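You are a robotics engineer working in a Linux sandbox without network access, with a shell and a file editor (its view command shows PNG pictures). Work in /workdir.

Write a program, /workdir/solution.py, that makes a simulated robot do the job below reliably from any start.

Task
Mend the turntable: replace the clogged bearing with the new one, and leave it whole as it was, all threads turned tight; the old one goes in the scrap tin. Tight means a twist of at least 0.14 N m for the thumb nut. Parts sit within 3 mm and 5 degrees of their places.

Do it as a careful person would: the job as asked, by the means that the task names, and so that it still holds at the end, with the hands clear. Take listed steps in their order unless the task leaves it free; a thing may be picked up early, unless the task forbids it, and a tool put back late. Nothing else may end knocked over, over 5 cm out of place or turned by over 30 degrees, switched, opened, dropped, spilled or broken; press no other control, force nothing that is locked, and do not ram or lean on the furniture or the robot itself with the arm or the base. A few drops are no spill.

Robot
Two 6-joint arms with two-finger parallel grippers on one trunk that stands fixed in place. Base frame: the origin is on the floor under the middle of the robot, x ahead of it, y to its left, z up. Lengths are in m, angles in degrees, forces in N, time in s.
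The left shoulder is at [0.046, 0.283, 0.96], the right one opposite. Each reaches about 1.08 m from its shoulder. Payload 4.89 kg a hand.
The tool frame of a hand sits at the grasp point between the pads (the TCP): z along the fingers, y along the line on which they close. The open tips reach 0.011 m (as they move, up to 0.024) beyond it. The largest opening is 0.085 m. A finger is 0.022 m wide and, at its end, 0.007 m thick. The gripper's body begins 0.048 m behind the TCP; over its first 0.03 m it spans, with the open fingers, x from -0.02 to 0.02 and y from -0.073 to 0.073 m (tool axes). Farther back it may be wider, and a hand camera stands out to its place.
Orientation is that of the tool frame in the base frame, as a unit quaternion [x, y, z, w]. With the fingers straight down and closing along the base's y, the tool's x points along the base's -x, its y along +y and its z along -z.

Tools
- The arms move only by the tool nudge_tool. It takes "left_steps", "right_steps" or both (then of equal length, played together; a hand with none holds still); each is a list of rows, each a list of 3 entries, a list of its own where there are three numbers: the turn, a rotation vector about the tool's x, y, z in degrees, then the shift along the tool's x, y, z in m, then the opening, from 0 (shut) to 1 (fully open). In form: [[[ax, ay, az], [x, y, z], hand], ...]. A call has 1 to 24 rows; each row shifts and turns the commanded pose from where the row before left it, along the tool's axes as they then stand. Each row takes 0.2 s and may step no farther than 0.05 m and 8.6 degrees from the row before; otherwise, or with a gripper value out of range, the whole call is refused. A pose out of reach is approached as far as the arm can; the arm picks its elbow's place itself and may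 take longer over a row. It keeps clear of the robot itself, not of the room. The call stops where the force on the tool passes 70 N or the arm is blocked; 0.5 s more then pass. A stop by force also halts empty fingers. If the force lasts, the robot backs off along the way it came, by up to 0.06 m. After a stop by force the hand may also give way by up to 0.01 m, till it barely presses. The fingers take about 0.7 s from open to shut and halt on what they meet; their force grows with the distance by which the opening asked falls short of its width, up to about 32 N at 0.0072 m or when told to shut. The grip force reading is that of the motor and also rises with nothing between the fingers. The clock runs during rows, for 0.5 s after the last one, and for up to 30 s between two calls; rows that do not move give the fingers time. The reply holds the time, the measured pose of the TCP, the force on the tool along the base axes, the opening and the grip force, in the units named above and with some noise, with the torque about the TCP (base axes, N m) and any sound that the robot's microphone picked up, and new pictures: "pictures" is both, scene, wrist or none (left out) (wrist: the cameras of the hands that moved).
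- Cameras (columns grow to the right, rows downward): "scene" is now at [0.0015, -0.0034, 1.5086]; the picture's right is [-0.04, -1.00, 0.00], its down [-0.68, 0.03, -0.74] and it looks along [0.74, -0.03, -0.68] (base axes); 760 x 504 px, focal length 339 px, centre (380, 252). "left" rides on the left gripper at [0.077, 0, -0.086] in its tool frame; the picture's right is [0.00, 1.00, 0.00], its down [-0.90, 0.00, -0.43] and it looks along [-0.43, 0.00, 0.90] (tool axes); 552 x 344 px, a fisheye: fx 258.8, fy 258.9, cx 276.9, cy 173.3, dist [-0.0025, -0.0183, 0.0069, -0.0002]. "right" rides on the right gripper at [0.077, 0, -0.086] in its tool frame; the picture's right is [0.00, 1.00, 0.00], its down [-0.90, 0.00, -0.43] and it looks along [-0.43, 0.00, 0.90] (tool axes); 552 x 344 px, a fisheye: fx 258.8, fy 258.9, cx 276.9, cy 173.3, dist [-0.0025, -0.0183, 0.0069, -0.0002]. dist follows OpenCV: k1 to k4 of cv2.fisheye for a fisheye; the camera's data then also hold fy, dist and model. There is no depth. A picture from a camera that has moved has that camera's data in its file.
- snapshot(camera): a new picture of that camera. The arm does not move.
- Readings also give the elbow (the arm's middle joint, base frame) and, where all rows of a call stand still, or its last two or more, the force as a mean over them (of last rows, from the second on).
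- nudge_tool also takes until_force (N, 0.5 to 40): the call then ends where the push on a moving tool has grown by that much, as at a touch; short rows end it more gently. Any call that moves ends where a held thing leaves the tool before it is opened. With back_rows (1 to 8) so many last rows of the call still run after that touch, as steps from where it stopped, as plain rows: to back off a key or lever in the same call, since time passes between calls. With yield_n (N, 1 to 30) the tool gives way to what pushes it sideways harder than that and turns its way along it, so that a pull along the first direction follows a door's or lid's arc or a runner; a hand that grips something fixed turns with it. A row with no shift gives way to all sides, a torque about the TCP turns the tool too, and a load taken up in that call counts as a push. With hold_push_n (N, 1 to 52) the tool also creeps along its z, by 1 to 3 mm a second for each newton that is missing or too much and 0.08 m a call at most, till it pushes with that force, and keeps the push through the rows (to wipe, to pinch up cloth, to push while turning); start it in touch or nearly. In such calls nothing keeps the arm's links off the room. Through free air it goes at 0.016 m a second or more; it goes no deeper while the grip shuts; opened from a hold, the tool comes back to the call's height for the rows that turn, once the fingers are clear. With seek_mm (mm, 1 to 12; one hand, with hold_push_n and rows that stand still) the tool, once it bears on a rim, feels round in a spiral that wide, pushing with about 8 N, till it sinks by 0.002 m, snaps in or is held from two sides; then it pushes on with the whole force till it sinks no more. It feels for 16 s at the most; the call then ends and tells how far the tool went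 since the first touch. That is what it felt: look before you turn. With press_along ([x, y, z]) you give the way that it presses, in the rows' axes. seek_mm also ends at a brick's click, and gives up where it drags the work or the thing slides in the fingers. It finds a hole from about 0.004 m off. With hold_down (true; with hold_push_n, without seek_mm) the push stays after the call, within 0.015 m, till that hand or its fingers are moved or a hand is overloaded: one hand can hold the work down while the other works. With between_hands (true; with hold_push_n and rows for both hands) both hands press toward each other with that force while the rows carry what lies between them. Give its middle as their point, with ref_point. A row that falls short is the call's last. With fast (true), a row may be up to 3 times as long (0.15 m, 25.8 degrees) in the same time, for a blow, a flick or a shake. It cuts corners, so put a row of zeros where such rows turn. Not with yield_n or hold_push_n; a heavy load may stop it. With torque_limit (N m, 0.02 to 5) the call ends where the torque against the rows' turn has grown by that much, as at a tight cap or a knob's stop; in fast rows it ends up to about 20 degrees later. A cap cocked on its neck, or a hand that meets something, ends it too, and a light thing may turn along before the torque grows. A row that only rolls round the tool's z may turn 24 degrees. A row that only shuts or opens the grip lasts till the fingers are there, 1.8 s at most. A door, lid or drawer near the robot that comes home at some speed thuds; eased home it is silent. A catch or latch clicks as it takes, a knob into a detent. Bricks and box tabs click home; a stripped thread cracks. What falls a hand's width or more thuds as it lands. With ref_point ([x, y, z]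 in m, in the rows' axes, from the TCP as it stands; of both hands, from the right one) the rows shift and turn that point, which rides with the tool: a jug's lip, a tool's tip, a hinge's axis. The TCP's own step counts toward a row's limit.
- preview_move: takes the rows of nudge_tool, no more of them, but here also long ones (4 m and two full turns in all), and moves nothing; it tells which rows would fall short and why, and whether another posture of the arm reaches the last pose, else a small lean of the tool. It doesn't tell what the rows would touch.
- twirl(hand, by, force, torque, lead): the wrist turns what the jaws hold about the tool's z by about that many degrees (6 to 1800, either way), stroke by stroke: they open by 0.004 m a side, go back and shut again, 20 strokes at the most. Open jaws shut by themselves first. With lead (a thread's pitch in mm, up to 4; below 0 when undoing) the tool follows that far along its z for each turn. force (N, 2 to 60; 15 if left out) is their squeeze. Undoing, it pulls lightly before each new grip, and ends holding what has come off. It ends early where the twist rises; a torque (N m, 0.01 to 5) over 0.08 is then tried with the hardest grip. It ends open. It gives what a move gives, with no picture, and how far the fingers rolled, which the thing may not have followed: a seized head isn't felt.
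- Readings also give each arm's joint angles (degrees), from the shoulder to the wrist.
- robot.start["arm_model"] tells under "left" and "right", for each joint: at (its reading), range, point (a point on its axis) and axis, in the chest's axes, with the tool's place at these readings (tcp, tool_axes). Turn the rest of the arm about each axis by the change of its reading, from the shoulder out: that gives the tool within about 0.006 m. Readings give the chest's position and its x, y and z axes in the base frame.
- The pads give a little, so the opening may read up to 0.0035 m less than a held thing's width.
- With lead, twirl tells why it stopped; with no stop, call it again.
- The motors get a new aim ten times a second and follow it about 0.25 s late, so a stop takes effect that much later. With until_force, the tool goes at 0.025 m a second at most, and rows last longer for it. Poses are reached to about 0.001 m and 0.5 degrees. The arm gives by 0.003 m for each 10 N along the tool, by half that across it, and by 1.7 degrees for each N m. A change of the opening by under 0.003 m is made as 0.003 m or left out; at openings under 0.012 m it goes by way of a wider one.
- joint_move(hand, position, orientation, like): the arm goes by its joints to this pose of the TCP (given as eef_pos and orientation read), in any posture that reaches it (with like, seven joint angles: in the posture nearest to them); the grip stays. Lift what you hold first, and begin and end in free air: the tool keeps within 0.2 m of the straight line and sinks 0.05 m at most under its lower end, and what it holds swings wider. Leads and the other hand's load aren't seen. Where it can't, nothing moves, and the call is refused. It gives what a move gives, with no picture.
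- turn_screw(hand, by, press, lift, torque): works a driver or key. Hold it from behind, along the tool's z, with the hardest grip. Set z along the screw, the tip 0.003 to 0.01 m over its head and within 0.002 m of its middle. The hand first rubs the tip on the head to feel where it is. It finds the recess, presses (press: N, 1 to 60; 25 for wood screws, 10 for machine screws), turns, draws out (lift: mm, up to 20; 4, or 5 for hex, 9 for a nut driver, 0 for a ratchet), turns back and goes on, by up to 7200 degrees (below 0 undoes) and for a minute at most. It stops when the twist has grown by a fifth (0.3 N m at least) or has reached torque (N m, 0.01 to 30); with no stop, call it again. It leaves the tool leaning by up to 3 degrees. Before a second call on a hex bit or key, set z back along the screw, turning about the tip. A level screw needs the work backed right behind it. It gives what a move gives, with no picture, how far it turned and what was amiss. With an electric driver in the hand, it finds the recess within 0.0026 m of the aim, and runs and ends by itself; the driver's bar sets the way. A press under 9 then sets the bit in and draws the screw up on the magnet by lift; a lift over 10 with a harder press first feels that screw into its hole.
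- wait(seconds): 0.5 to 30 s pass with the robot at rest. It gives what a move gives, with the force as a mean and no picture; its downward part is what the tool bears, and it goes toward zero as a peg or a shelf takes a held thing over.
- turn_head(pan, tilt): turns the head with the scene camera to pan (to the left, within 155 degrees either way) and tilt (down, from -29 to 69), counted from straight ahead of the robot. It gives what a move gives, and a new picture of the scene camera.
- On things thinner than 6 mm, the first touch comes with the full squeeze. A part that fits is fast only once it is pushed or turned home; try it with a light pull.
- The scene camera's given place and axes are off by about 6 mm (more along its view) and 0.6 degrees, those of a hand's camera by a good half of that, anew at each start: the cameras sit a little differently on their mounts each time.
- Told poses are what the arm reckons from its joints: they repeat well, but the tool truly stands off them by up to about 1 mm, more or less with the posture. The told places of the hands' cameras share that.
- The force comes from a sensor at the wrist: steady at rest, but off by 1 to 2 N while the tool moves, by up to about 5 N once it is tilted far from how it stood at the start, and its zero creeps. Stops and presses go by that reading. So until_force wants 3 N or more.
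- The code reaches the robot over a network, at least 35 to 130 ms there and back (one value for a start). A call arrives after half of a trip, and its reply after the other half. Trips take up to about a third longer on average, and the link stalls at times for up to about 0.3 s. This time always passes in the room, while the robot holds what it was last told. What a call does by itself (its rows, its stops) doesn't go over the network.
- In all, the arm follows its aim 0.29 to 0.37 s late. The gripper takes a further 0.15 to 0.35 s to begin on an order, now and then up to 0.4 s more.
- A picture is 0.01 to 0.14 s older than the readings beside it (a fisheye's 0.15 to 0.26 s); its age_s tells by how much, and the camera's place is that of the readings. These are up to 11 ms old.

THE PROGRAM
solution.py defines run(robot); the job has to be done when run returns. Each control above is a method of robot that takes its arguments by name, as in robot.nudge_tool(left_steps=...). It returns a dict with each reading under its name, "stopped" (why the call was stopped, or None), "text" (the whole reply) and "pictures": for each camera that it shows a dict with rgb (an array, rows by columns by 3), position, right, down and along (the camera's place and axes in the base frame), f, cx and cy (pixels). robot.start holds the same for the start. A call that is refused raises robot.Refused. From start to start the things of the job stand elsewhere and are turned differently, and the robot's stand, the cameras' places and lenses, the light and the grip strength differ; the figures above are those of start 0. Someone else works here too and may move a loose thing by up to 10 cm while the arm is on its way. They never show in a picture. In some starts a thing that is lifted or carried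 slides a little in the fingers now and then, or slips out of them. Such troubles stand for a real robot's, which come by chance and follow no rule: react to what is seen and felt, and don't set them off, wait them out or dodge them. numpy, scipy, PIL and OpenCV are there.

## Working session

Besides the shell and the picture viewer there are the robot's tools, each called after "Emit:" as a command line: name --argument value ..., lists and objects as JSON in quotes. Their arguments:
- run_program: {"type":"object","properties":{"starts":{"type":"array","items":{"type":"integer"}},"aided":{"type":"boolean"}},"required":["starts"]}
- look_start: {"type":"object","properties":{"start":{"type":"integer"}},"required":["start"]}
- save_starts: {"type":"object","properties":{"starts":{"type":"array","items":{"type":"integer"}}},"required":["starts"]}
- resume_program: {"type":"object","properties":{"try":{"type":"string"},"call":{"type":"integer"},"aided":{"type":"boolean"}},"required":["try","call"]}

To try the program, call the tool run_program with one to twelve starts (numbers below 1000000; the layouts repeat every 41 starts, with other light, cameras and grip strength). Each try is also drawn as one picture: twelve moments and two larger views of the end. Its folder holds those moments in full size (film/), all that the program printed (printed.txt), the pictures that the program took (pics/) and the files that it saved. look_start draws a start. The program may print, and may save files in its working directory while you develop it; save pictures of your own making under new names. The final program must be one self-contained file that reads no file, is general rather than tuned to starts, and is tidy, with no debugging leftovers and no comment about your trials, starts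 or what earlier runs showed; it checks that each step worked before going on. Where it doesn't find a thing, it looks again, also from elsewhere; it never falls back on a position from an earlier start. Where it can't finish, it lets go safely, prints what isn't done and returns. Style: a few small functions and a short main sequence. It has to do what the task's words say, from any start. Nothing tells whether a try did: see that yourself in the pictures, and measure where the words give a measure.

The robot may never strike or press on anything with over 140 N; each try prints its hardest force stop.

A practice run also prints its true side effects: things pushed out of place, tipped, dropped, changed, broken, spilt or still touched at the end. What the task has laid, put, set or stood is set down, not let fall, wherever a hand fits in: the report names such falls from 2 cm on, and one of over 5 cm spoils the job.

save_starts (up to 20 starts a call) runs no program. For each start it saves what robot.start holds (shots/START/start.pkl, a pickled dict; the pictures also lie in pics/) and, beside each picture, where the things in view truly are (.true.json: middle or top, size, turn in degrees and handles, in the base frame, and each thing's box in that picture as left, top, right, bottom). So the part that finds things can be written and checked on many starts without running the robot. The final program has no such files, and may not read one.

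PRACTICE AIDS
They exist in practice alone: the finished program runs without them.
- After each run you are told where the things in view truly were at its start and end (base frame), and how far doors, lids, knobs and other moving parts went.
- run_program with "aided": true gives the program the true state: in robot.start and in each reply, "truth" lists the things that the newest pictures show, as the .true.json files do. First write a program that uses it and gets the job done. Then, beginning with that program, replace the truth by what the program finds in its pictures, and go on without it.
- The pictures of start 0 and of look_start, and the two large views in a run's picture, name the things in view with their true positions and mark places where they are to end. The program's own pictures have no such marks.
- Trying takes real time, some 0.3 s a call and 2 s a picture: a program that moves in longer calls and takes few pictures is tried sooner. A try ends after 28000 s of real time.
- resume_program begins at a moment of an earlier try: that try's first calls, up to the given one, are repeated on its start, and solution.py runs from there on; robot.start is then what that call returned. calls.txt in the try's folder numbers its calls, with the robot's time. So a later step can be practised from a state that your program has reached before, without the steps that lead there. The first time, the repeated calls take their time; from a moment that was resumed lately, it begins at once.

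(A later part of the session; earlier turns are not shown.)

```bash
cd /workdir && sed -n 1,450p dev/final.py
```

```text
"""Mend the turntable: take it apart, scrap the clogged bearing, build it up with the new one.

Lengths are in mm and angles in degrees, in the robot's base frame. The place of a part is
the middle of its underside.
"""
from collections import namedtuple
from itertools import islice, tee

import cv2
import numpy as np
from numpy.linalg import norm
from scipy import ndimage
from scipy.optimize import least_squares
from scipy.signal import fftconvolve
from scipy.spatial.transform import Rotation

# A colour is given by the ranges of green / red, of (green - blue) / red, and of red.
STEEL = ((0.76, 1.15), (-0.17, 0.18), (60, 255))
BLACK = ((0.74, 1.15), (-0.17, 0.18), (0, 190))
BROWN = ((0.55, 0.91), (0.07, 0.28), (0, 205))
CORK = ((0.58, 1.03), (0.15, 0.38), (60, 255))
YELLOW = ((0.6, 1.08), (0.34, 1), (90, 255))

# Every part is round. profile: the (radius, height) corners of its outside, from the bottom up.
# face, bore: the rims of its widest upper face and of its hole. seat: its height on the spindle.
# width: what the fingers take. tips: the height of the fingertips in that grip.
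Part = namedtuple('Part', 'name colour profile face bore seat width tips')
FOOT = Part('foot', None, ((66, 0), (66, 10), (30, 22), (30, 30), (6, 30), (6, 92), (4, 94), (4, 104)),
            (66, 10), (6, 30), 0, 0, 0)
OLD = Part('clogged bearing', BROWN, ((21, 0), (21, 12)), (20.7, 12), (7, 12), 30, 42, 5.7)
NEW = OLD._replace(name='new bearing', colour=STEEL, profile=((20.9, 8.5), (20.9, 12)))  # a mirror lower down
COVER = Part('dust cover', YELLOW, ((26, 0), (26, 12.6)), (25.7, 13), (7, 13), 32, 52, 5)
PLATE = Part('ringed plate', STEEL, ((70, 0), (70, 7.5), (20, 8), (20, 30)), (70, 8), (7, 30), 45, 40, 11)
CHUCK = Part('cork chuck', CORK, ((35, 0), (35, 4), (28, 16), (28, 37.5), (26.5, 39)), (28, 38), (7, 39), 53, 56, 18)
NUT = Part('thumb nut', BLACK, ((15.4, 0.5), (15.4, 14.2)), (15.5, 14.4), (4, 14.4), 93.6, 32, 3)
TOP = (PLATE, CHUCK, NUT)  # what shows of the whole turntable from above
PLATE_RINGS = (41.4, 50.5, 60.5)
STUD_TOP, THREAD_PITCH = 104, 1.25
TIN_RADIUS, TIN_FLOOR, TIN_RIM = 72, 4, 22
BOARD_SIDES, BOARD_HEIGHT = (330, 740), 10
TIGHT = 0.22        # N m: a good margin over the 0.14 asked for
WORK_HEIGHT = 750   # about; measured on the turntable
REACH = 895         # from the shoulder, with the fingers straight down
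SIGHT = 560         # how far off a hand camera tells the parts from other things
OPEN = 85
STROKE = 300
TRIES = 7
MM = 0.001
UP = np.array([0, 0, 1.0])
STILL = (np.zeros(3), np.zeros(3))
NARROW, WIDE = (3, 2, 2), (10, 6, 3, 2, 2)  # how far from an outline its edges are sought, in pixels


class Trouble(Exception):
    """A step did not work out."""


def apart(a, b):
    """Distance as seen from above."""
    return norm((a - b)[..., :2], axis=-1)


def radius(part):
    return part.profile[0][0]


def tip_reach(opening):
    """How far the fingertips stand beyond the TCP."""
    return np.interp(opening, [9, 31, 42, 59, 85], [23.9, 23.1, 21.8, 18.8, 10.6])


# Seeing

class View:
    """A hand camera's picture. fix corrects the camera's told place by a shift and a turn."""

    def __init__(self, picture, fix, tcp, turn, opening):
        self.picture, self.tcp, self.turn, self.opening = picture, tcp, turn.as_matrix(), opening
        self.image = cv2.GaussianBlur(picture['rgb'].astype(np.float32), (0, 0), 0.7)
        self.correct(fix)

    def correct(self, fix):
        axes = np.column_stack([self.picture[k] for k in ('right', 'down', 'along')])
        self.eye = np.divide(self.picture['position'], MM) + axes @ fix[:3]
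        self.axes = axes @ Rotation.from_rotvec(fix[3:], degrees=True).as_matrix()

    def pixels(self, points):
        lens, local = self.picture, (points - self.eye) @ self.axes
        aside = norm(local[..., :2], axis=-1) + 1e-9
        angle = np.arctan2(aside, local[..., 2])
        bent = angle * np.polyval([*lens['dist'][::-1], 1], angle ** 2) / aside
        return local[..., :2] * bent[..., None] * [lens['f'], lens['fy']] + [lens['cx'], lens['cy']]

    def sample(self, pixels):
        return cv2.remap(self.image, pixels.astype(np.float32), None, cv2.INTER_LINEAR,
                         borderMode=cv2.BORDER_REPLICATE)

    def shows(self, points):
        """Which points lie in the picture and not behind the camera's own hand."""
        half = np.array(self.image.shape[1::-1]) / 2
        off = self.pixels(points) - half
        clear = (np.abs(off) < half - 4).all(-1) & (norm(off, axis=-1) < 0.96 * half[0])
        eye, ends = (self.eye - self.tcp) @ self.turn, (points - self.tcp) @ self.turn
        for x in (12, 0, -12):
            share = (eye[0] - x) / np.maximum(eye[0] - ends[..., 0], 1e-6)
            _, y, z = np.moveaxis(eye + share[..., None] * (ends - eye), -1, 0)
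            out = np.abs(y) - self.opening / 2
            finger = (-1.5 < out) & (out < 25 - z) & (z < tip_reach(self.opening) + 2)
            clear &= ~((share < 1.05) & (finger | (z < -42)))
        return clear

    def plan(self, middle, half, step):
        """A square of the level plane through middle: its points, their colours, which are seen."""
        line = np.arange(-half, half + step, step)
        points = middle + np.stack(np.meshgrid(line, line, [0], indexing='ij'), -1)[:, :, 0]
        return points, self.sample(self.pixels(points)), self.shows(points)


def circle(size, height, count=48):
    angle = np.linspace(0, 2 * np.pi, count, endpoint=False)
    return np.column_stack([size * np.cos(angle), size * np.sin(angle), np.full(count, height)])


def outline(part, eye):
    """Points on the part's outline as seen from eye, and which of them are on a drawn ring."""
    corners = np.array([(0, part.profile[0][1]), *part.profile, (0, part.profile[-1][1])], float)
    rims = [circle(*part.bore, 32)]
    for before, corner, after in zip(corners, corners[1:], corners[2:]):
        normals = np.array([corner - before, after - corner])[:, ::-1] * [1, -1]
        if np.linalg.det(normals) > 0 and corner[0] > 10:
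            rim = circle(*corner, int(np.clip(3.5 * corner[0], 48, 160)))
            sight = np.column_stack([rim[:, :2] @ eye[:2] / corner[0], np.full(len(rim), eye[2])]) - corner
            rims.append(rim[(sight @ normals.T).prod(1) < 0])
    rings = [circle(size, part.face[1], 100) for size in PLATE_RINGS if part is PLATE]
    points = np.vstack(rims + rings)
    return points, np.arange(len(points)) >= sum(map(len, rims))


def hidden(points, eye, solids):
    """Which points lie behind one of the solids, given as {part: place}."""
    rays = points[:, None] + (eye - points)[:, None] * np.geomspace(0.005, 0.7, 140)[:, None]
    behind = np.zeros(len(points), bool)
    for part, place in solids.items():
        sizes, heights = np.transpose(part.profile)
        size = np.interp(rays[..., 2] - place[2], heights + 1e-6 * np.arange(len(heights)), sizes, 0, 0)
        behind |= (apart(rays, place) < size - 0.2).any(1)
    return behind


def edges(view, points, axis, ring, span):
    """The best edge within span pixels across an outline at each point: pixel, normal, weight."""
    pixels = view.pixels(points)
    along = view.pixels(points + 1e-3 * np.cross(UP, points - axis)) - pixels
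    normal = along[:, ::-1] * [1, -1] / norm(along, axis=1, keepdims=True)
    steps = np.arange(-span - 1.5, span + 1.6, 0.5)
    seen = view.sample(pixels[:, None] + normal[:, None] * steps[:, None])
    rise = norm(seen[:, 4:] - seen[:, :-4], axis=2)
    dip = 2 * np.maximum((seen[:, 4:] + seen[:, :-4] - 2 * seen[:, 2:-2]).mean(2), 0)
    strength, steps = np.where(ring[:, None], dip, rise), steps[3:-3]
    left, middle, right = strength[:, :-2], strength[:, 1:-1], strength[:, 2:]
    peaks = middle * (middle >= np.maximum(left, right))
    best = np.arange(len(points)), (np.tanh(peaks / 40) * np.exp(-0.5 * (steps / span) ** 2)).argmax(1)
    bend = np.minimum(left - 2 * middle + right, -1e-6)[best]
    offset = steps[best[1]] + 0.25 * np.clip((left - right)[best] / bend, -1, 1)
    return pixels + normal * offset[:, None], normal, np.clip((peaks[best] - 5) / 25, 0, 1)


def fit(views, parts, place, others={}, slack=0, fix=(), spans=NARROW):
    """Lay the outlines of the parts, stacked as on the spindle, on the edges in the views.

    The height may be off by about slack. Given a fix, the camera's place is fitted too.
    Returns the first part's place, the share of the outlines that has an edge, and the fix.
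    """
    state = start = np.r_[place, fix]
    spread, change = np.array([50, 50, slack, 4, 4, 8, 0.6, 0.6, 0.6])[:len(start)], np.zeros(len(start))

    def misses(state):
        for view in views if len(fix) else ():
            view.correct(state[3:])
        return np.concatenate([((view.pixels(state[:3] + points) - pixels) * normal).sum(1)
                               for view, points, pixels, normal, _ in found])

    for span in spans:
        found, rims, whole = [], [], 0
        stack = {part: state[:3] + UP * (part.seat - parts[0].seat) for part in parts}
        for view in views:
            for part, base in stack.items():
                points, ring = outline(part, view.eye - base)
                points, whole = points + base, whole + np.sum(~ring)
                keep = view.shows(points) & ~hidden(points, view.eye, {**others, **stack}) & ~(ring & (span > 4))
                if keep.any():
                    found.append((view, points[keep] - state[:3], *edges(view, points[keep], base, ring[keep], span)))
                    rims.extend(~ring[keep])
        weight = np.concatenate([entry[-1] for entry in found] + [[]])
        if len(weight) < 20:
            return place, 0, fix
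        change = least_squares(lambda x: np.r_[misses(start + spread * x) * weight, x], change,
                               loss='cauchy', f_scale=span / 5).x
        state = start + spread * change
    backed = (np.abs(misses(state)) < 1) * np.minimum(2 * weight, 1) * np.where(rims, 1, 0.4)
    sought = np.maximum(rims, backed).sum()  # drawn rings are faint, and count only where they are seen
    return state[:3], backed.sum() / max(sought, 0.45 * whole), state[3:]


def round_spots(view, part, middle, half):
    """Places within half of middle where the picture shows a rim like the part's, best first."""
    (size, height), step = part.face, 0.75 if half < 60 else 1.5
    points, image, shown = view.plan(middle + UP * height, half + size + 6, step)
    down, across = np.gradient(cv2.GaussianBlur(image, (0, 0), 0.8), axis=(0, 1))
    slope = down + 1j * across
    direction = (slope ** 2).sum(2) / ((np.abs(slope) ** 2).sum(2) + 60) * shown
    line = np.arange(-int(size / step) - 3, int(size / step) + 4) * step
    spoke = line[:, None] + 1j * line
    ring = sum(np.exp(-0.5 * ((np.abs(spoke) - rim) / step) ** 2) for rim in (size, part.bore[0]))
    votes = fftconvolve(direction, ring * np.exp(-2j * np.angle(spoke)) / ring.sum(), 'same').real
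    peaks = (votes == ndimage.maximum_filter(votes, 7)) & (votes > 0.12) & (apart(points, middle) < half)
    return points[peaks][np.argsort(-votes[peaks])] - UP * height


def looks_like(view, part, place, others):
    """Whether the part's upper face is in sight there, in its colour where the outline alone may mislead."""
    ring = place + circle(0.72 * part.face[0], part.face[1] - 1)
    ring = ring[view.shows(ring) & ~hidden(ring, view.eye, others) & (norm(place - view.eye) < SIGHT)]
    if len(ring) < 10 or (norm(place - view.tcp) < 150 and part is not COVER):
        return len(ring) >= 10
    red, green, blue = np.median(view.sample(view.pixels(ring)[None])[0], axis=0).clip(1, 255)
    colour = green / red, (green - blue) / red, red
    return len(ring) >= 24 and all(low <= value <= high for value, (low, high) in zip(colour, part.colour))


def see_turntable(view, middle, half):
    """The place of the whole turntable's plate within half of middle, or None."""
    levels = (middle + UP * rise for rise in (0, 6, -6, 12, -12, 18, -18, 24, -24))
    best, best_score = None, 0.5
    for spot in (spot for level in levels for spot in round_spots(view, PLATE, level, half)[:3]):
        place, score, _ = fit([view], TOP, spot, slack=15, spans=WIDE)
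        if score > best_score:
            best, best_score = place, score
        if score > 0.65:
            break
    return best


def tune_camera(views, middle):
    """The plate's place and the camera's fix on which all these views of the whole turntable agree."""
    places = [see_turntable(view, middle, 60) for view in views]
    if any(place is None for place in places):
        raise Trouble('a hand camera does not make out the turntable')
    rough = np.linalg.pinv(np.vstack([np.c_[np.eye(3), -view.axes] for view in views])) @ np.concatenate(places)
    fix = np.r_[rough[3:], 0, 0, 0]
    for view in views:
        view.correct(fix)
    place, _, fix = fit(views, TOP, rough[:3], slack=20, fix=fix, spans=WIDE)
    if any(fit([view], TOP, place, spans=[2])[1] < 0.47 for view in views):
        raise Trouble('the pictures of the turntable disagree')
    return place, fix


def see_board(view, foot):
    """Points of the pale board that the turntable stands on, and how far each is from its edge."""
    points, image, shown = view.plan(foot, 480, step=4)
    slopes = np.tanh(np.gradient(image[..., 0], 4)) * shown

    def margins(middle, heading):
        axes = Rotation.from_rotvec(UP * heading, degrees=True).as_matrix()[:, :2]
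        return (np.divide(BOARD_SIDES, 2) - np.abs((points - middle) @ axes)).min(2)

    def match(heading):
        inside = margins(foot, heading)
        votes = -fftconvolve(slopes, np.gradient(np.tanh(inside / 4)), 'same', axes=(1, 2)).sum(0) * (inside > 100)
        return votes.max(), heading, points.reshape(-1, 3)[votes.argmax()]

    _, heading, middle = max(map(match, range(-90, 90, 2)))
    inside = margins(middle, heading)
    return points[inside > 0], inside[inside > 0]


def see_tin(view, middle, half):
    """The middle of the red tin's floor and the heading of its long side, or two Nones."""
    points, image, shown = view.plan(middle + UP * TIN_RIM, half, step=2)
    red, green, blue = np.moveaxis(image, 2, 0)
    patches = ndimage.label(shown & (red > 50) & (0.84 * red - green > 1.5 * np.abs(green - blue)))[0]
    for label in 1 + np.argsort(-np.bincount(patches.ravel())[1:])[:3]:
        centre, sides, angle = cv2.minAreaRect(points[patches == label][:, :2].astype(np.float32))
        if 75 < min(sides) < 125 and 95 < max(sides) < 145:
            return np.array([*centre, middle[2] + TIN_FLOOR]), angle + 90 * np.argmax(sides)
    return None, None


# Moving

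class Arm:
    """One arm, its camera's fix, and the part that it holds."""

    def __init__(self, robot, side):
        start = robot.start
        self.robot, self.side, self.fix = robot, side, np.zeros(6)
        base = np.dot(start['arm_model'][side]['point'][0], start['chest axes'])
        self.shoulder = (start['chest position'] + base) / MM
        self.opening, self.held, self.hold, self.seen = OPEN, None, None, None
        self.read(start)

    def read(self, reply):
        self.tcp = np.divide(reply[f'{self.side}_eef_pos'], MM)
        self.turn = Rotation.from_quat(reply[f'{self.side}_orientation'])
        self.width = reply[f'{self.side}_gripper_width'] / MM
        self.twist = reply[f'{self.side}_torque'][2]

    @property
    def load(self):
        """The place of the held part."""
        return self.tcp + self.turn.apply(self.hold)

    def distance(self, point):
        return apart(point, self.shoulder)

    def facing(self, point, yaw=0, lean=0):
        """Fingers down and the camera toward the shoulder, then turned and leaned forward."""
        x, y, _ = point - self.shoulder
        return Rotation.from_euler('ZY', [np.degrees(np.arctan2(y, x)) + yaw, 180 - lean], degrees=True)

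    def short_of(self, point, gap=0):
        """The point, drawn toward the shoulder till it is in reach, and then by gap more."""
        back = (self.shoulder - point) * [1, 1, 0] / self.distance(point)
        return point + back * (gap + max(0, self.distance(point) - REACH))

    def play(self, rows, **stops):
        """Run rows of (turn, shift). Tells whether one of the stops asked for ended them."""
        for first in range(0, len(rows), 24):
            steps = [[np.multiply(turn, 1.0).tolist(), np.multiply(shift, MM).tolist(), self.opening / OPEN]
                     for turn, shift in rows[first:first + 24]]
            reply = self.robot.nudge_tool(**{f'{self.side}_steps': steps}, **stops)
            self.read(reply)
            stopped = reply['stopped']
            if self.held and (self.width < self.held.width - 8 or 'left the tool' in str(stopped)):
                part, self.held = self.held, None
                raise Trouble(f'the {part.name} slipped out of the fingers')
            if stopped and not stops:
                raise Trouble(f'the {self.side} arm was stopped')
            if stopped:
                return True
        return False

    def move(self, target, turn=None, step=35, **stops):
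        """Go straight to a pose, by at most step in a row."""
        shift = target - self.tcp
        swing = np.zeros(3) if turn is None else (self.turn.inv() * turn).as_rotvec(degrees=True)
        count = int(max(norm(shift) / step, norm(swing) / 8)) + 1
        turns = [self.turn * Rotation.from_rotvec(swing * row / count, degrees=True) for row in range(count)]
        rows = [(swing / count, each.inv().apply(shift / count)) for each in turns]
        return self.play(rows + ([] if stops else [STILL]), **stops)

    def settle(self, target):
        """Go to the point over target at this height, taking out what friction leaves."""
        for _ in range(3):
            if apart(target, self.tcp) > 0.3:
                self.move(np.r_[target[:2], self.tcp[2]])

    def roll(self, angle, sink=0, **stops):
        """Turn about the fingers' axis, clockwise as seen from above, going down by sink."""
        count = int(abs(angle) / 23.5) + 1
        return self.play([(UP * angle / count, UP * sink / count)] * count, **stops)

    def spread(self, opening):
        self.held, self.opening = None, min(opening, OPEN)
        self.play([STILL])

    def grip(self, part, place):
        self.spread(0)
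        if abs(self.width - part.width) > 4:
            raise Trouble(f'the fingers did not close on the {part.name}')
        self.held, self.hold = part, self.turn.inv().apply(place - self.tcp) * [1, 0, 1]

    def look(self):
        self.play([STILL])
        picture = self.robot.snapshot(camera=self.side)['pictures'][self.side]
        return View(picture, self.fix, self.tcp, self.turn, self.width)

    def seen_hold(self):
        """Where the camera sees the held part, along the tool's axes."""
        place, score, _ = fit([self.look()], [self.held], self.load, slack=8, spans=WIDE)
        if score < 0.45:
            raise Trouble(f'the {self.held.name} sits askew in the fingers')
        return self.turn.inv().apply(place - self.tcp)

    def centre_load(self, point):
        """Bring the held part exactly over a point, allowing for a slide in the fingers."""
        slide = (self.seen_hold() - self.seen) * [1, 0, 1]
        if norm(slide) > 1.2:
            self.hold, self.seen = self.hold + slide, self.seen + slide
        self.settle(self.tcp + point - self.load)


# The job

class Job:
    """What is known of the workplace, and the steps of the repair."""

    def __init__(self, robot):
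        self.arms = [Arm(robot, 'left'), Arm(robot, 'right')]
        self.places = {}
        self.main = self.busy = self.arms[0]
        self.board = self.margins = self.tin = None
        self.cover_clings, self.failures = False, 0
        self.viewpoints = [(690, 0.65), (640, 0.3), (640, 0.9)]  # ahead of a shoulder, and toward the middle

    @property
    def foot(self):
        return self.places[FOOT]

    def seat(self, part):
        return self.foot + UP * part.seat

    def on_spindle(self, part):
        return part in self.places and apart(self.places[part], self.foot) < 5

    def on_board(self, place):
        return apart(self.board, place).min() < 6

    def underlay(self, part):
        """The height of what clings under the part."""
        return COVER.face[1] if part is PLATE and self.cover_clings else 0

    def nearest(self, point):
        return min(self.arms, key=lambda arm: arm.distance(point))

    def footprints(self, but):
        """(place, radius) of all that is in a part's way."""
        things = [(place, radius(part)) for part, place in self.places.items() if part is not but]
        return things + ([] if self.tin is None else [(self.tin, TIN_RADIUS)])

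    # Getting about

    def rise(self, arm):
        """Go up till the fingers and what they hold pass over the turntable."""
        level = self.foot[2] if FOOT in self.places else WORK_HEIGHT
        hang = arm.tcp[2] - arm.load[2] + COVER.face[1] * (arm.held is PLATE) if arm.held else 24
        short = level + STUD_TOP + 12 + hang - arm.tcp[2]
        if short > 1:
            arm.move(arm.tcp + UP * short, step=15)

    def rest(self, arm):
        self.rise(arm)
        point = arm.shoulder * [1, 0.75, 1] + [460, 0, 160]
        arm.move(point, arm.facing(point))

    def travel(self, arm, target, turn):
        """Go over everything to the point above target, with the other arm out of the way."""
        if arm is not self.busy:
            self.rest(self.busy)
```

```bash
cd /workdir && sed -n 451,900p dev/final.py
```

```text
            self.busy = arm
        self.rise(arm)
        arm.move(np.r_[target[:2], max(target[2], min(arm.tcp[2], WORK_HEIGHT + 175))], turn)

    def overviews(self, first):
        """Pictures of the work top from one place after another."""
        for arm in sorted(self.arms, key=lambda arm: arm is not first):
            for ahead, inward in self.viewpoints:
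                point = np.array([arm.shoulder[0] + ahead, arm.shoulder[1] * (1 - inward), WORK_HEIGHT])
                if self.board is not None:  # over the board no furniture is in the way
                    point = self.board[apart(self.board, point).argmin()]
                self.travel(arm, point + UP * 270, arm.facing(point, lean=8))
                arm.spread(OPEN)
                yield arm.look()

    # Finding things

    def survey(self):
        """Find the turntable, tune both hand cameras on it, and find the board, the tin and the new bearing."""
        for arm in self.arms:
            self.rest(arm)
        for view in self.overviews(self.arms[0]):
            place = see_turntable(view, np.r_[view.tcp[:2], WORK_HEIGHT + PLATE.seat], 350)
            if place is not None:
                break
        else:
            raise Trouble('the turntable was not found')
        self.places = {part: place + UP * (part.seat - PLATE.seat) for part in (FOOT, OLD, COVER, *TOP)}
        surveyor = self.busy
        self.main = min(self.arms, key=lambda arm: max(arm.distance(place), REACH))
        for arm in sorted(self.arms, key=lambda arm: arm is self.main):
            self.calibrate(arm)
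        view.correct(surveyor.fix)
        self.board, self.margins = see_board(view, self.foot)
        self.locate_tin()
        self.locate(NEW)

    def calibrate(self, arm):
        """Find how the arm's camera truly sits, from pictures of the turntable from all sides."""
        over, views, arm.fix = arm.short_of(self.foot), [], np.zeros(6)
        for gap, height, lean in ((30, 145, 30), (20, 200, 0), (0, 150, 0)):
            self.travel(arm, arm.short_of(self.foot, gap) + UP * height, arm.facing(over, lean=lean))
            arm.move(arm.short_of(self.foot, gap) + UP * height)
            views.append(arm.look())
        for angle in (-150, 75, 150, 75):
            arm.roll(angle)
            views.append(arm.look())
        arm.roll(-150)
        place, arm.fix = tune_camera(views, self.seat(PLATE))
        self.shift_turntable(place - self.seat(PLATE))

    def shift_turntable(self, shift):
        self.places.update({part: place + shift for part, place in self.places.items() if self.on_spindle(part)})

    def can_lie(self, part, place):
        """Whether the place is on the board or over it, or else lower down beside it and in reach."""
        lower = place[2] < self.foot[2] + self.underlay(part) - 3
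        if self.on_board(place):
            return not lower
        return lower and self.nearest(place).distance(place) < REACH

    def spot(self, view, part, middle, half, slack=0):
        """The part's place in a picture, within half of middle and about on its level, or None."""
        others = {each: place for each, place in self.places.items() if each is not part}

        def possible(place):
            near = apart(place, middle) < half and abs(place[2] - middle[2]) < 2 * slack + 1
            return near and self.can_lie(part, place) and looks_like(view, part, place, others)

        guesses = [middle, *islice(filter(possible, round_spots(view, part, middle, half)), 6)]
        fits = [fit([view], [part], guess, others, slack, spans=WIDE[1:] if slack else NARROW) for guess in guesses]
        fits.sort(key=lambda each: -each[1])
        return next((place for place, score, _ in fits if score > 0.55 and possible(place)), None)

    def spot_close(self, view, part, middle, half, slack=8):
        """The same for a close view, which also shows a part that lies higher or lower than thought."""
        place = self.spot(view, part, middle, half)
        return self.spot(view, part, middle, half, slack) if place is None else place

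    def search(self, part, count=None):
        """Look for a part from one viewpoint after another. Tells whether it was found."""
        base = self.foot + UP * self.underlay(part)
        likely = [(self.seat(part), 4), (base, 450), (base - UP * BOARD_HEIGHT, 550)]
        on_parts = [(place + UP * each.face[1], radius(each), 8) for each, place in self.places.items()]
        rounds = tee(islice(self.overviews(self.main), count))
        for views, areas in zip(rounds, (likely, [(base, 450, 8), *on_parts])):
            for place in (self.spot(view, part, *area) for view in views for area in areas):
                if place is not None:
                    self.places[part] = place
                    return True
        return False

    def locate(self, part):
        if part not in self.places and not self.search(part):
            raise Trouble(f'the {part.name} was not found')
        return self.places[part]

    def locate_tin(self):
        if self.tin is None:
            places = (see_tin(view, self.foot, 400)[0] for view in self.overviews(self.busy))
            self.tin = next((place for place in places if place is not None and self.on_board(place)), None)
        if self.tin is None:
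            raise Trouble('the scrap tin was not found')
        return self.tin

    def inspect(self):
        """Look at the turntable from above, and note where it stands."""
        arm = self.main
        self.travel(arm, self.foot, arm.facing(self.foot))
        view = arm.look()
        stack = [part for part in (PLATE, CHUCK) if self.on_spindle(part)] or [FOOT]
        base, expected = stack[0], self.seat(stack[0])
        fits = [fit([view], stack, guess) for guess in (expected, *round_spots(view, base, expected, 120)[:2])]
        place, score, _ = max(fits, key=lambda each: each[1])
        if score > 0.5 and (base is FOOT or apart(place, expected) > 2.5):  # the plate has play on the spindle
            self.shift_turntable(place - expected)
        return view

    def is_seated(self, part):
        view = self.inspect()
        return self.spot_close(view, part, self.seat(part), 3, slack=2) is not None

    def is_in_sight(self, part):
        """Whether the part is seen on its seat or anywhere else."""
        if self.is_seated(part):
            return True
        self.places.pop(part, None)
        return self.search(part, None if self.failures else len(self.viewpoints))

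    def free_spot(self, part, arms):
        """A place on the board with room for the part and the fingers, in reach of the arms."""
        away = apart(self.board, self.foot)
        lacks = [130 - away, radius(part) + 8 - self.margins]
        lacks += [arm.distance(self.board) - REACH + 15 for arm in arms]
        lacks += [size + radius(part) + 35 - apart(self.board, place) for place, size in self.footprints(part)]
        cost = away + 0.6 * arms[0].distance(self.board) + 30 * np.maximum(lacks, 0).sum(0)
        return self.board[cost.argmin()] + UP * self.underlay(part)

    def free_turn(self, arm, part, place):
        """The hand's turn that leaves the fingers and the camera room round a part."""
        if self.on_spindle(part):
            return arm.facing(place)
        if arm.distance(place) > REACH:
            return arm.facing(place, lean=min(35, (arm.distance(place) - REACH + 15) / 3.4))
        things = [thing for thing in self.footprints(part) if apart(thing[0], place) > 30]
        side = part.width / 2 + 20

        def room(yaw):
            points = place + arm.facing(place, yaw).apply([[0, side, 0], [0, -side, 0], [77, 0, 0]])
            gaps = [apart(points[:2], where).min() - size for where, size in things]
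            return min(25, *gaps, apart(points[2], self.foot) - 50) - abs(yaw) / 30

        return arm.facing(place, max(range(-120, 121, 15), key=room))

    # Handling parts

    def reach_round(self, arm, part):
        """Bring the open fingers round a part, looking again on the way. Tells whether it lies flat."""
        place, flat = self.places[part], True
        turn = self.free_turn(arm, part, place)
        lean = norm(turn.apply(UP)[:2])  # leaning fingers take the part with their lower corners
        offset = UP * (part.tips + 3 * lean) - turn.apply([12 * lean, 0, tip_reach(part.width)])
        self.travel(arm, place + offset, turn)
        arm.spread(part.width + 22)
        for height, leeway in ((55, 25), (0, 5)):
            target = place + offset + UP * height
            arm.move(target, turn, step=5, until_force=8)
            seen, short = self.spot_close(arm.look(), part, place, leeway), arm.tcp[2] - target[2]
            flat &= seen is not None and short < 4
            if not flat and (self.failures < 2 or short > 24):  # one that is found again and again lies tilted
                del self.places[part]
                raise Trouble(f'the {part.name} is not as it was')
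            self.places[part] = place = place if seen is None else seen
        arm.settle(place + offset)
        return flat

    def pick(self, arm, part):
        """Grip a part, free it, and lift it over the turntable's height."""
        flat = self.reach_round(arm, part)
        if part is NUT and self.on_spindle(NUT):
            self.unscrew(arm)
            del self.places[NUT]
        else:
            arm.grip(part, self.places.pop(part))
        if not flat:
            raise Trouble(f'the {part.name} has to be laid flat first')
        arm.seen = arm.seen_hold()
        arm.move(arm.tcp + UP * 6, step=0.3)  # slowly, so that a greasy part under it stays behind
        self.rise(arm)

    def carry(self, arm, place):
        """Bring the held part over a place."""
        (x, y, _), (u, v, _) = place - arm.shoulder, arm.load - arm.shoulder
        turn = Rotation.from_rotvec(UP * (np.arctan2(y, x) - np.arctan2(v, u))) * arm.turn
        self.travel(arm, place - turn.apply(arm.hold), turn)

    def lower(self, arm, place, force, step):
        """Lower the held part toward a place. Returns how high above it the part came to rest."""
        target = place - arm.turn.apply(arm.hold) - UP * 16
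        for _ in range(8):
            before = arm.tcp[2]
            if not arm.move(target, step=step, until_force=force):
                raise Trouble(f'the {arm.held.name} met nothing to rest on')
            if arm.load[2] - place[2] < 1.5 or before - arm.tcp[2] < 1:
                break
            target[:2] = arm.tcp[:2]  # after a first touch, go the way that the spindle guides
        return arm.load[2] - place[2]

    def feel_on(self, arm, place, leeway, **push):
        """Lower the held part on the spindle to a place. Where it snags, try a little to each side."""
        for offset in [np.zeros(3), *circle(1.1, 0, 6), *circle(2.1, 0, 10)]:
            arm.centre_load(place + offset)
            if self.lower(arm, place + offset, **push) < leeway:
                return
            arm.move(arm.tcp + UP * 5)
        raise Trouble(f'the {arm.held.name} does not go on the spindle')

    def release(self, arm, place):
        part = arm.held
        arm.spread(part.width + 11)
        self.places[part] = place
        self.rise(arm)

    def put_down(self, arm, place):
        part = arm.held
        self.carry(arm, place)
        arm.move(place - arm.turn.apply(arm.hold) + UP * 40, step=20)
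        height = self.lower(arm, place, force=4, step=3)
        self.release(arm, place)
        if height > (19 if part is PLATE else 10):
            del self.places[part]
            raise Trouble(f'the {part.name} came to rest too high')

    def park(self, part, user=None):
        """Set a part down on the board, in reach of the arm that needs it next."""
        place = self.locate(part)
        arm = self.main if self.on_spindle(part) or self.main.distance(place) < REACH else self.nearest(place)
        self.pick(arm, part)
        self.put_down(arm, self.free_spot(part, [user or self.main, arm]))

    def fetch(self, arm, part):
        """Pick a part up with this arm's fingers straight down, by way of a better place if need be."""
        if arm.distance(self.locate(part)) > REACH and not (arm is self.main and self.on_spindle(part)):
            self.park(part, arm)
        self.pick(arm, part)

    def mount(self, part):
        """Put a part on the spindle, and see that it sits."""
        arm = self.main
        if part is NUT or norm(self.locate(part) - self.seat(part)) > 3:
            self.fetch(arm, part)
            self.carry(arm, self.foot)
            if part is NUT:
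                self.screw_on(arm)
            else:
                self.feel_on(arm, self.seat(part), 6, force=6, step=4)
            self.release(arm, self.seat(part))
            self.wind(arm, 0)
        if not self.is_seated(part):
            del self.places[part]
            raise Trouble(f'the {part.name} is not on its seat')

    def check_tin(self, view):
        """Note the tin's place as seen from close by. Returns the heading of its long side."""
        self.tin, heading = see_tin(view, self.tin - UP * TIN_FLOOR, 180)
        if self.tin is None:
            raise Trouble('the scrap tin is no longer in its place')
        return heading

    def scrap(self, part):
        """Lay a part in the tin, and see that it lies there."""
        arm = self.nearest(self.locate_tin())
        if apart(self.locate(part), self.tin) > 35:
            self.fetch(arm, part)
            self.carry(arm, self.tin)
            heading, (x, y, _) = self.check_tin(arm.look()), arm.turn.apply([0, 1, 0])
            arm.roll((np.degrees(np.arctan2(y, x)) - heading + 90) % 180 - 90)  # the fingers need the long side
            self.put_down(arm, self.tin)
        self.travel(arm, self.tin, arm.facing(self.tin))
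        arm.spread(OPEN)
        view = arm.look()
        self.check_tin(view)
        if self.spot(view, part, self.tin, 35) is None:
            del self.places[part]
            raise Trouble(f'the {part.name} is not in the tin')

    # The thumb nut

    def wind(self, arm, angle):
        """Roll the hand to this angle from its usual turn."""
        now = (arm.facing(arm.tcp).inv() * arm.turn).as_rotvec(degrees=True)[2]
        if abs(angle - now) > 5:
            arm.roll(angle - now)

    def regrip(self, arm, angle):
        """Let go of the nut on its thread, roll the hand to angle, and take the nut again."""
        place, offset = np.r_[self.foot[:2], self.places[NUT][2]], UP * (NUT.tips + tip_reach(NUT.width))
        arm.spread(NUT.width + 11)
        self.wind(arm, angle)
        arm.move(place + offset)
        arm.settle(place + offset)
        arm.grip(NUT, place)

    def turn_nut(self, arm, angle, **stops):
        before = arm.tcp[2]
        stopped = arm.roll(angle, THREAD_PITCH * angle / 360, **stops)
        self.places[NUT] = self.places[NUT] + UP * (arm.tcp[2] - before if stopped else -THREAD_PITCH * angle / 360)
        return stopped

    def is_caught(self, arm):
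        """Pull lightly on the nut, to feel whether its thread holds."""
        start = arm.tcp
        caught = arm.move(start + UP * 5, step=1, until_force=4)
        if caught:
            arm.move(start)
        return caught

    def unscrew(self, arm):
        for _ in range(14):
            self.regrip(arm, STROKE / 2)
            self.turn_nut(arm, -STROKE)
            if self.places[NUT][2] > self.seat(NUT)[2] + 5 and not self.is_caught(arm):
                self.rise(arm)
                self.wind(arm, 0)
                return
        raise Trouble('the thumb nut does not come off')

    def screw_on(self, arm):
        """Feel for the stud with the held nut, start the thread and run the nut down tight."""
        self.wind(arm, -STROKE / 2)
        self.feel_on(arm, self.foot + UP * (STUD_TOP - 3), 1.5, force=3, step=2)
        self.places[NUT] = arm.load
        arm.move(arm.tcp - UP)
        if self.turn_nut(arm, STROKE, torque_limit=0.2) or not self.is_caught(arm):
            raise Trouble('the thumb nut did not take the thread')
        for _ in range(10):
            self.regrip(arm, -STROKE / 2)
            if self.turn_nut(arm, STROKE, torque_limit=0.2):
                break
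        if self.places[NUT][2] > self.seat(NUT)[2] + 2.5:
            raise Trouble('the thumb nut jams on the thread')
        self.tighten(arm)

    def tighten(self, arm):
        arm.spread(NUT.width + 11)
        zero = arm.twist
        self.regrip(arm, -STROKE / 4)
        for _ in range(75):
            arm.roll(2, torque_limit=0.3)
            if arm.twist - zero >= TIGHT:
                return
        raise Trouble('the thumb nut does not come tight')

    # The whole repair

    def make_safe(self):
        """Set down what the busy hand holds, open it and lift it."""
        arm = self.busy
        if arm.held is NUT and self.on_spindle(NUT) and self.is_caught(arm):
            arm.spread(NUT.width + 16)
        elif arm.held:
            self.places.pop(arm.held, None)
            self.put_down(arm, self.free_spot(arm.held, [self.main, arm]))
        elif arm.opening < 1:
            arm.spread(max(arm.width + 16, 50))
        self.rise(arm)
        self.wind(arm, 0)

    def attempt(self, step, *arguments):
        """Do a step, and try again where it does not work out."""
        for self.failures in range(TRIES):
            try:
                if self.failures:
                    self.make_safe()
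                    if self.board is not None:
                        self.inspect()
                return step(*arguments)
            except Trouble as trouble:
                reason = trouble
                print(f'Trouble: {reason}.')
                if self.failures:
                    self.viewpoints.append(self.viewpoints.pop(0))
        raise reason

    def uncover(self):
        """Take the dust cover off the spindle, unless it came off clinging to the plate."""
        self.cover_clings = not self.is_in_sight(COVER)
        if self.on_spindle(COVER):
            self.park(COVER)

    def take_apart(self):
        for part in reversed(TOP):
            self.attempt(self.park, part)
        self.attempt(self.uncover)
        self.places[PLATE] = self.places[PLATE] + UP * self.underlay(PLATE)
        if not self.attempt(self.is_in_sight, OLD):  # it came off inside the cover, which is lifted off it now
            lid = PLATE if self.cover_clings else COVER
            self.places[OLD] = np.r_[self.places[lid][:2], self.foot[2]]
            self.attempt(self.park, lid)

    def build_up(self):
        self.attempt(self.inspect)
        self.attempt(self.mount, NEW)
        if self.cover_clings:
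            self.attempt(self.mount, PLATE)
            if self.attempt(self.is_in_sight, COVER):  # it was left behind after all
                self.cover_clings = False
                self.attempt(self.park, PLATE)
        for part in (CHUCK, NUT) if self.cover_clings else (COVER, PLATE, CHUCK, NUT):
            self.attempt(self.mount, part)


def run(robot):
    job = Job(robot)
    stages = [('finding the turntable', lambda: job.attempt(job.survey)),
              ('taking the turntable apart', job.take_apart),
              ('scrapping the clogged bearing', lambda: job.attempt(job.scrap, OLD)),
              ('building the turntable up with the new bearing', job.build_up)]
    try:
        while stages:
            stages[0][1]()
            del stages[0]
        print('The turntable is mended.')
    except (Trouble, robot.Refused) as trouble:
        print(f'Given up: {trouble}. Not done: {", ".join(name for name, _ in stages)}.')
    try:
        job.make_safe()
        job.rest(job.busy)
    except (Trouble, robot.Refused) as trouble:
        print(f'The hands could not be taken clear: {trouble}.')
```

```bash
cd /workdir && cp dev/final.py solution.py && python -m py_compile solution.py && grep -n -i -E "truth|open\(|pickle|imwrite" solution.py; echo ok; python - <<'E'
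print([(n, n%41) for n in [203,216,228,231,243,257,269,281,304,316,322,337]])
E
```

```text
ok
[(203, 39), (216, 11), (228, 23), (231, 26), (243, 38), (257, 11), (269, 23), (281, 35), (304, 17), (316, 29), (322, 35), (337, 9)]
```

Emit:
run_program --starts '[203,216,228,231,243,248,260,281,304,316,333,337]'

```text
start 203: the program ran to its end; ended at 826 s after 510 calls; force stops 0; side effects: none; picture: runs/035_start203/film.png
truly, at the start (base frame, m): new bearing middle [0.878, 0.24, 0.756], turned -48.0 degrees; ringed plate middle [0.815, 0.0, 0.81], turned -90.0 degrees; cork chuck middle [0.815, 0.0, 0.822], turned -90.0 degrees; thumb nut middle [0.815, 0.0, 0.851], turned -90.0 degrees; scrap tin top [0.835, -0.24, 0.754], turned -90.0 degrees; scrap tin middle [0.835, -0.24, 0.762], turned -90.0 degrees
truly, at the end (base frame, m): ringed plate middle [0.815, 0.0, 0.81], turned -90.0 degrees; cork chuck middle [0.815, 0.0, 0.822], turned -90.0 degrees; thumb nut middle [0.815, 0.0, 0.851], turned 142.0 degrees; clogged bearing middle [0.834, -0.241, 0.76], turned -122.0 degrees; scrap tin top [0.835, -0.24, 0.754], turned -90.0 degrees
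Trouble: the clogged bearing slipped out of the fingers.
Trouble: the new bearing slipped out of the fingers.
The turntable is mended.

start 216: the program ran to its end; ended at 720 s after 455 calls; force stops 0; side effects: none; picture: runs/035_start216/film.png
truly, at the start (base frame, m): new bearing middle [0.814, 0.249, 0.756], turned -17.0 degrees; ringed plate middle [0.815, 0.0, 0.81], turned -90.0 degrees; cork chuck middle [0.815, 0.0, 0.822], turned -90.0 degrees; thumb nut middle [0.815, 0.0, 0.851], turned -90.0 degrees; scrap tin top [0.835, -0.24, 0.754], turned -90.0 degrees; turntable foot middle [0.815, 0.0, 0.802], turned -90.0 degrees; repair ware board middle [0.795, 0.0, 0.745], turned -90.0 degrees; scrap tin middle [0.835, -0.24, 0.762], turned -90.0 degrees
truly, at the end (base frame, m): ringed plate middle [0.815, 0.0, 0.81], turned -90.0 degrees; cork chuck middle [0.815, 0.0, 0.822], turned -90.0 degrees; thumb nut middle [0.815, 0.0, 0.851], turned 156.0 degrees; clogged bearing middle [0.835, -0.241, 0.76], turned -120.0 degrees; scrap tin top [0.835, -0.24, 0.754], turned -90.0 degrees
The turntable is mended.

start 228: the program ran to its end; ended at 777 s after 489 calls; force stops 0; side effects: none; picture: runs/035_start228/film.png
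truly, at the start (base frame, m): new bearing middle [0.867, 0.1, 0.756], turned 77.0 degrees; ringed plate middle [0.865, -0.05, 0.81], turned -90.0 degrees; cork chuck middle [0.865, -0.05, 0.822], turned -90.0 degrees; thumb nut middle [0.865, -0.05, 0.851], turned -90.0 degrees; scrap tin top [0.885, -0.29, 0.754], turned -90.0 degrees; scrap tin middle [0.885, -0.29, 0.762], turned -90.0 degrees
truly, at the end (base frame, m): new bearing middle [0.865, -0.05, 0.786], turned 60.0 degrees; dust cover middle [0.865, -0.05, 0.788], turned -90.0 degrees; ringed plate middle [0.864, -0.05, 0.81], turned -88.0 degrees; cork chuck middle [0.864, -0.05, 0.822], turned -90.0 degrees; thumb nut middle [0.865, -0.05, 0.851], turned 158.0 degrees; clogged bearing middle [0.883, -0.29, 0.76], turned -115.0 degrees; scrap tin top [0.885, -0.29, 0.754], turned -90.0 degrees
Trouble: the ringed plate is not as it was.
The turntable is mended.

start 231: the program ran to its end; ended at 998 s after 628 calls; force stops 0; side effects: none; picture: runs/035_start231/film.png
truly, at the start (base frame, m): new bearing middle [0.938, 0.149, 0.756], turned -125.0 degrees; ringed plate middle [0.788, 0.131, 0.81], turned -135.0 degrees; cork chuck middle [0.788, 0.131, 0.822], turned -135.0 degrees; thumb nut middle [0.788, 0.131, 0.851], turned -135.0 degrees; scrap tin top [0.633, -0.053, 0.754], turned -135.0 degrees; scrap tin middle [0.633, -0.053, 0.762], turned -135.0 degrees; turntable leaflet middle [0.959, -0.131, 0.873], turned -145.0 degrees; turntable foot middle [0.788, 0.131, 0.802], turned -135.0 degrees; repair ware board middle [0.774, 0.145, 0.745], turned -135.0 degrees
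truly, at the end (base frame, m): ringed plate middle [0.789, 0.132, 0.81], turned -135.0 degrees; cork chuck middle [0.788, 0.132, 0.822], turned -135.0 degrees; thumb nut middle [0.788, 0.131, 0.851], turned 115.0 degrees; clogged bearing middle [0.632, -0.051, 0.76], turned 153.0 degrees; scrap tin top [0.633, -0.053, 0.754], turned -135.0 degrees
Trouble: the clogged bearing slipped out of the fingers.
Trouble: the dust cover is not as it was.
Trouble: the dust cover is not as it was.
Trouble: the dust cover has to be laid flat first.
Trouble: the fingers did not close on the dust cover.
The turntable is mended.

start 243: the program ran to its end; ended at 747 s after 494 calls; force stops 0; side effects: none; picture: runs/035_start243/film.png
truly, at the start (base frame, m): new bearing middle [0.828, 0.102, 0.756], turned 38.0 degrees; ringed plate middle [0.865, -0.05, 0.81], turned -90.0 degrees; cork chuck middle [0.865, -0.05, 0.822], turned -90.0 degrees; thumb nut middle [0.865, -0.05, 0.851], turned -90.0 degrees; scrap tin top [0.885, -0.29, 0.754], turned -90.0 degrees
truly, at the end (base frame, m): new bearing middle [0.865, -0.049, 0.786], turned 23.0 degrees; ringed plate middle [0.865, -0.049, 0.81], turned -90.0 degrees; cork chuck middle [0.865, -0.05, 0.822], turned -90.0 degrees; thumb nut middle [0.865, -0.05, 0.851], turned 158.0 degrees; clogged bearing middle [0.884, -0.29, 0.76], turned -114.0 degrees; scrap tin top [0.885, -0.29, 0.754], turned -90.0 degrees
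Trouble: the new bearing is not as it was.
Trouble: the new bearing is not as it was.
The turntable is mended.

start 248: the program ran to its end; ended at 746 s after 476 calls; force stops 0; side effects: none; picture: runs/035_start248/film.png
truly, at the start (base frame, m): new bearing middle [0.824, 0.232, 0.756], turned -21.0 degrees; ringed plate middle [0.865, 0.05, 0.81], turned -90.0 degrees; cork chuck middle [0.865, 0.05, 0.822], turned -90.0 degrees; thumb nut middle [0.865, 0.05, 0.851], turned -90.0 degrees; scrap tin top [0.885, -0.19, 0.754], turned -90.0 degrees; scrap tin middle [0.885, -0.19, 0.762], turned -90.0 degrees
truly, at the end (base frame, m): ringed plate middle [0.865, 0.049, 0.81], turned -91.0 degrees; cork chuck middle [0.865, 0.049, 0.822], turned -96.0 degrees; thumb nut middle [0.865, 0.05, 0.851], turned 135.0 degrees; clogged bearing middle [0.885, -0.19, 0.76], turned -106.0 degrees; scrap tin top [0.885, -0.19, 0.754], turned -90.0 degrees
The turntable is mended.

start 260: the program ran to its end; ended at 638 s after 426 calls; force stops 0; side effects: none; picture: runs/035_start260/film.png
truly, at the start (base frame, m): new bearing middle [0.902, 0.311, 0.756], turned -125.0 degrees; ringed plate middle [0.815, 0.05, 0.81], turned -90.0 degrees; cork chuck middle [0.815, 0.05, 0.822], turned -90.0 degrees; thumb nut middle [0.815, 0.05, 0.851], turned -90.0 degrees; scrap tin top [0.835, -0.19, 0.754], turned -90.0 degrees; scrap tin middle [0.835, -0.19, 0.762], turned -90.0 degrees; turntable foot middle [0.815, 0.05, 0.802], turned -90.0 degrees; repair ware board middle [0.795, 0.05, 0.745], turned -90.0 degrees
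truly, at the end (base frame, m): ringed plate middle [0.815, 0.05, 0.81], turned -90.0 degrees; cork chuck middle [0.815, 0.05, 0.822], turned -90.0 degrees; thumb nut middle [0.815, 0.05, 0.851], turned 148.0 degrees; clogged bearing middle [0.835, -0.191, 0.76], turned -122.0 degrees; scrap tin top [0.835, -0.19, 0.754], turned -90.0 degrees
The turntable is mended.

start 281: the program ran to its end; ended at 771 s after 484 calls; force stops 0; side effects: none; picture: runs/035_start281/film.png
truly, at the start (base frame, m): new bearing middle [0.934, 0.159, 0.756], turned -119.0 degrees; ringed plate middle [0.865, -0.05, 0.81], turned -90.0 degrees; cork chuck middle [0.865, -0.05, 0.822], turned -90.0 degrees; thumb nut middle [0.865, -0.05, 0.851], turned -90.0 degrees; scrap tin top [0.885, -0.29, 0.754], turned -90.0 degrees; scrap tin middle [0.885, -0.29, 0.762], turned -90.0 degrees; turntable foot middle [0.865, -0.05, 0.802], turned -90.0 degrees; repair ware board middle [0.845, -0.05, 0.745], turned -90.0 degrees
truly, at the end (base frame, m): new bearing middle [0.864, -0.05, 0.786], turned -139.0 degrees; ringed plate middle [0.865, -0.05, 0.81], turned -90.0 degrees; cork chuck middle [0.865, -0.051, 0.822], turned -90.0 degrees; thumb nut middle [0.865, -0.05, 0.851], turned 158.0 degrees; clogged bearing middle [0.883, -0.291, 0.76], turned -114.0 degrees; scrap tin top [0.885, -0.29, 0.754], turned -90.0 degrees
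Trouble: the new bearing is not as it was.
The turntable is mended.

start 304: the program ran to its end; ended at 721 s after 468 calls; force stops 0; side effects: none; picture: runs/035_start304/film.png
truly, at the start (base frame, m): new bearing middle [0.821, 0.379, 0.756], turned 83.0 degrees; ringed plate middle [0.865, 0.1, 0.81], turned -90.0 degrees; cork chuck middle [0.865, 0.1, 0.822], turned -90.0 degrees; thumb nut middle [0.865, 0.1, 0.851], turned -90.0 degrees; scrap tin top [0.885, -0.14, 0.754], turned -90.0 degrees
truly, at the end (base frame, m): ringed plate middle [0.866, 0.101, 0.81], turned -90.0 degrees; cork chuck middle [0.866, 0.101, 0.822], turned -91.0 degrees; thumb nut middle [0.866, 0.1, 0.851], turned 153.0 degrees; clogged bearing middle [0.885, -0.14, 0.76], turned -134.0 degrees; scrap tin top [0.885, -0.14, 0.754], turned -90.0 degrees
The turntable is mended.

start 316: the program ran to its end; ended at 1052 s after 628 calls; force stops 0; side effects: none; picture: runs/035_start316/film.png
truly, at the start (base frame, m): new bearing middle [0.887, 0.23, 0.756], turned 69.0 degrees; ringed plate middle [0.865, -0.05, 0.81], turned -90.0 degrees; cork chuck middle [0.865, -0.05, 0.822], turned -90.0 degrees; thumb nut middle [0.865, -0.05, 0.851], turned -90.0 degrees; scrap tin top [0.885, -0.29, 0.754], turned -90.0 degrees
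truly, at the end (base frame, m): new bearing middle [0.865, -0.049, 0.786], turned 47.0 degrees; dust cover middle [0.865, -0.05, 0.788], turned -90.0 degrees; ringed plate middle [0.865, -0.049, 0.81], turned -88.0 degrees; cork chuck middle [0.865, -0.05, 0.822], turned -90.0 degrees; thumb nut middle [0.865, -0.05, 0.851], turned 160.0 degrees; clogged bearing middle [0.884, -0.291, 0.76], turned -113.0 degrees; scrap tin top [0.885, -0.29, 0.754], turned -90.0 degrees
Trouble: the new bearing slipped out of the fingers.
Trouble: the new bearing slipped out of the fingers.
Trouble: the new bearing slipped out of the fingers.
Trouble: the new bearing slipped out of the fingers.
Trouble: the ringed plate slipped out of the fingers.
Trouble: the ringed plate slipped out of the fingers.
The turntable is mended.

start 333: the program ran to its end; ended at 661 s after 439 calls; force stops 0; side effects: none; picture: runs/035_start333/film.png
truly, at the start (base frame, m): new bearing middle [0.741, 0.119, 0.756], turned -53.0 degrees; ringed plate middle [0.815, -0.05, 0.81], turned -90.0 degrees; cork chuck middle [0.815, -0.05, 0.822], turned -90.0 degrees; thumb nut middle [0.815, -0.05, 0.851], turned -90.0 degrees; scrap tin top [0.835, -0.29, 0.754], turned -90.0 degrees; scrap tin middle [0.835, -0.29, 0.762], turned -90.0 degrees; turntable foot middle [0.815, -0.05, 0.802], turned -90.0 degrees; repair ware board middle [0.795, -0.05, 0.745], turned -90.0 degrees
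truly, at the end (base frame, m): ringed plate middle [0.814, -0.05, 0.81], turned -91.0 degrees; cork chuck middle [0.815, -0.051, 0.822], turned -90.0 degrees; thumb nut middle [0.815, -0.05, 0.851], turned 156.0 degrees; clogged bearing middle [0.834, -0.29, 0.76], turned -117.0 degrees; scrap tin top [0.835, -0.29, 0.754], turned -90.0 degrees
The turntable is mended.

start 337: the program ran to its end; ended at 717 s after 456 calls; force stops 0; side effects: none; picture: runs/035_start337/film.png
truly, at the start (base frame, m): new bearing middle [0.885, 0.192, 0.756], turned 76.0 degrees; ringed plate middle [0.815, 0.05, 0.81], turned -90.0 degrees; cork chuck middle [0.815, 0.05, 0.822], turned -90.0 degrees; thumb nut middle [0.815, 0.05, 0.851], turned -90.0 degrees; scrap tin top [0.835, -0.19, 0.754], turned -90.0 degrees; scrap tin middle [0.835, -0.19, 0.762], turned -90.0 degrees
truly, at the end (base frame, m): ringed plate middle [0.814, 0.05, 0.81], turned -93.0 degrees; cork chuck middle [0.814, 0.05, 0.822], turned -90.0 degrees; thumb nut middle [0.815, 0.05, 0.851], turned 155.0 degrees; clogged bearing middle [0.835, -0.191, 0.76], turned -121.0 degrees; scrap tin top [0.835, -0.19, 0.754], turned -90.0 degrees
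Trouble: the ringed plate is not as it was.
The turntable is mended.
```

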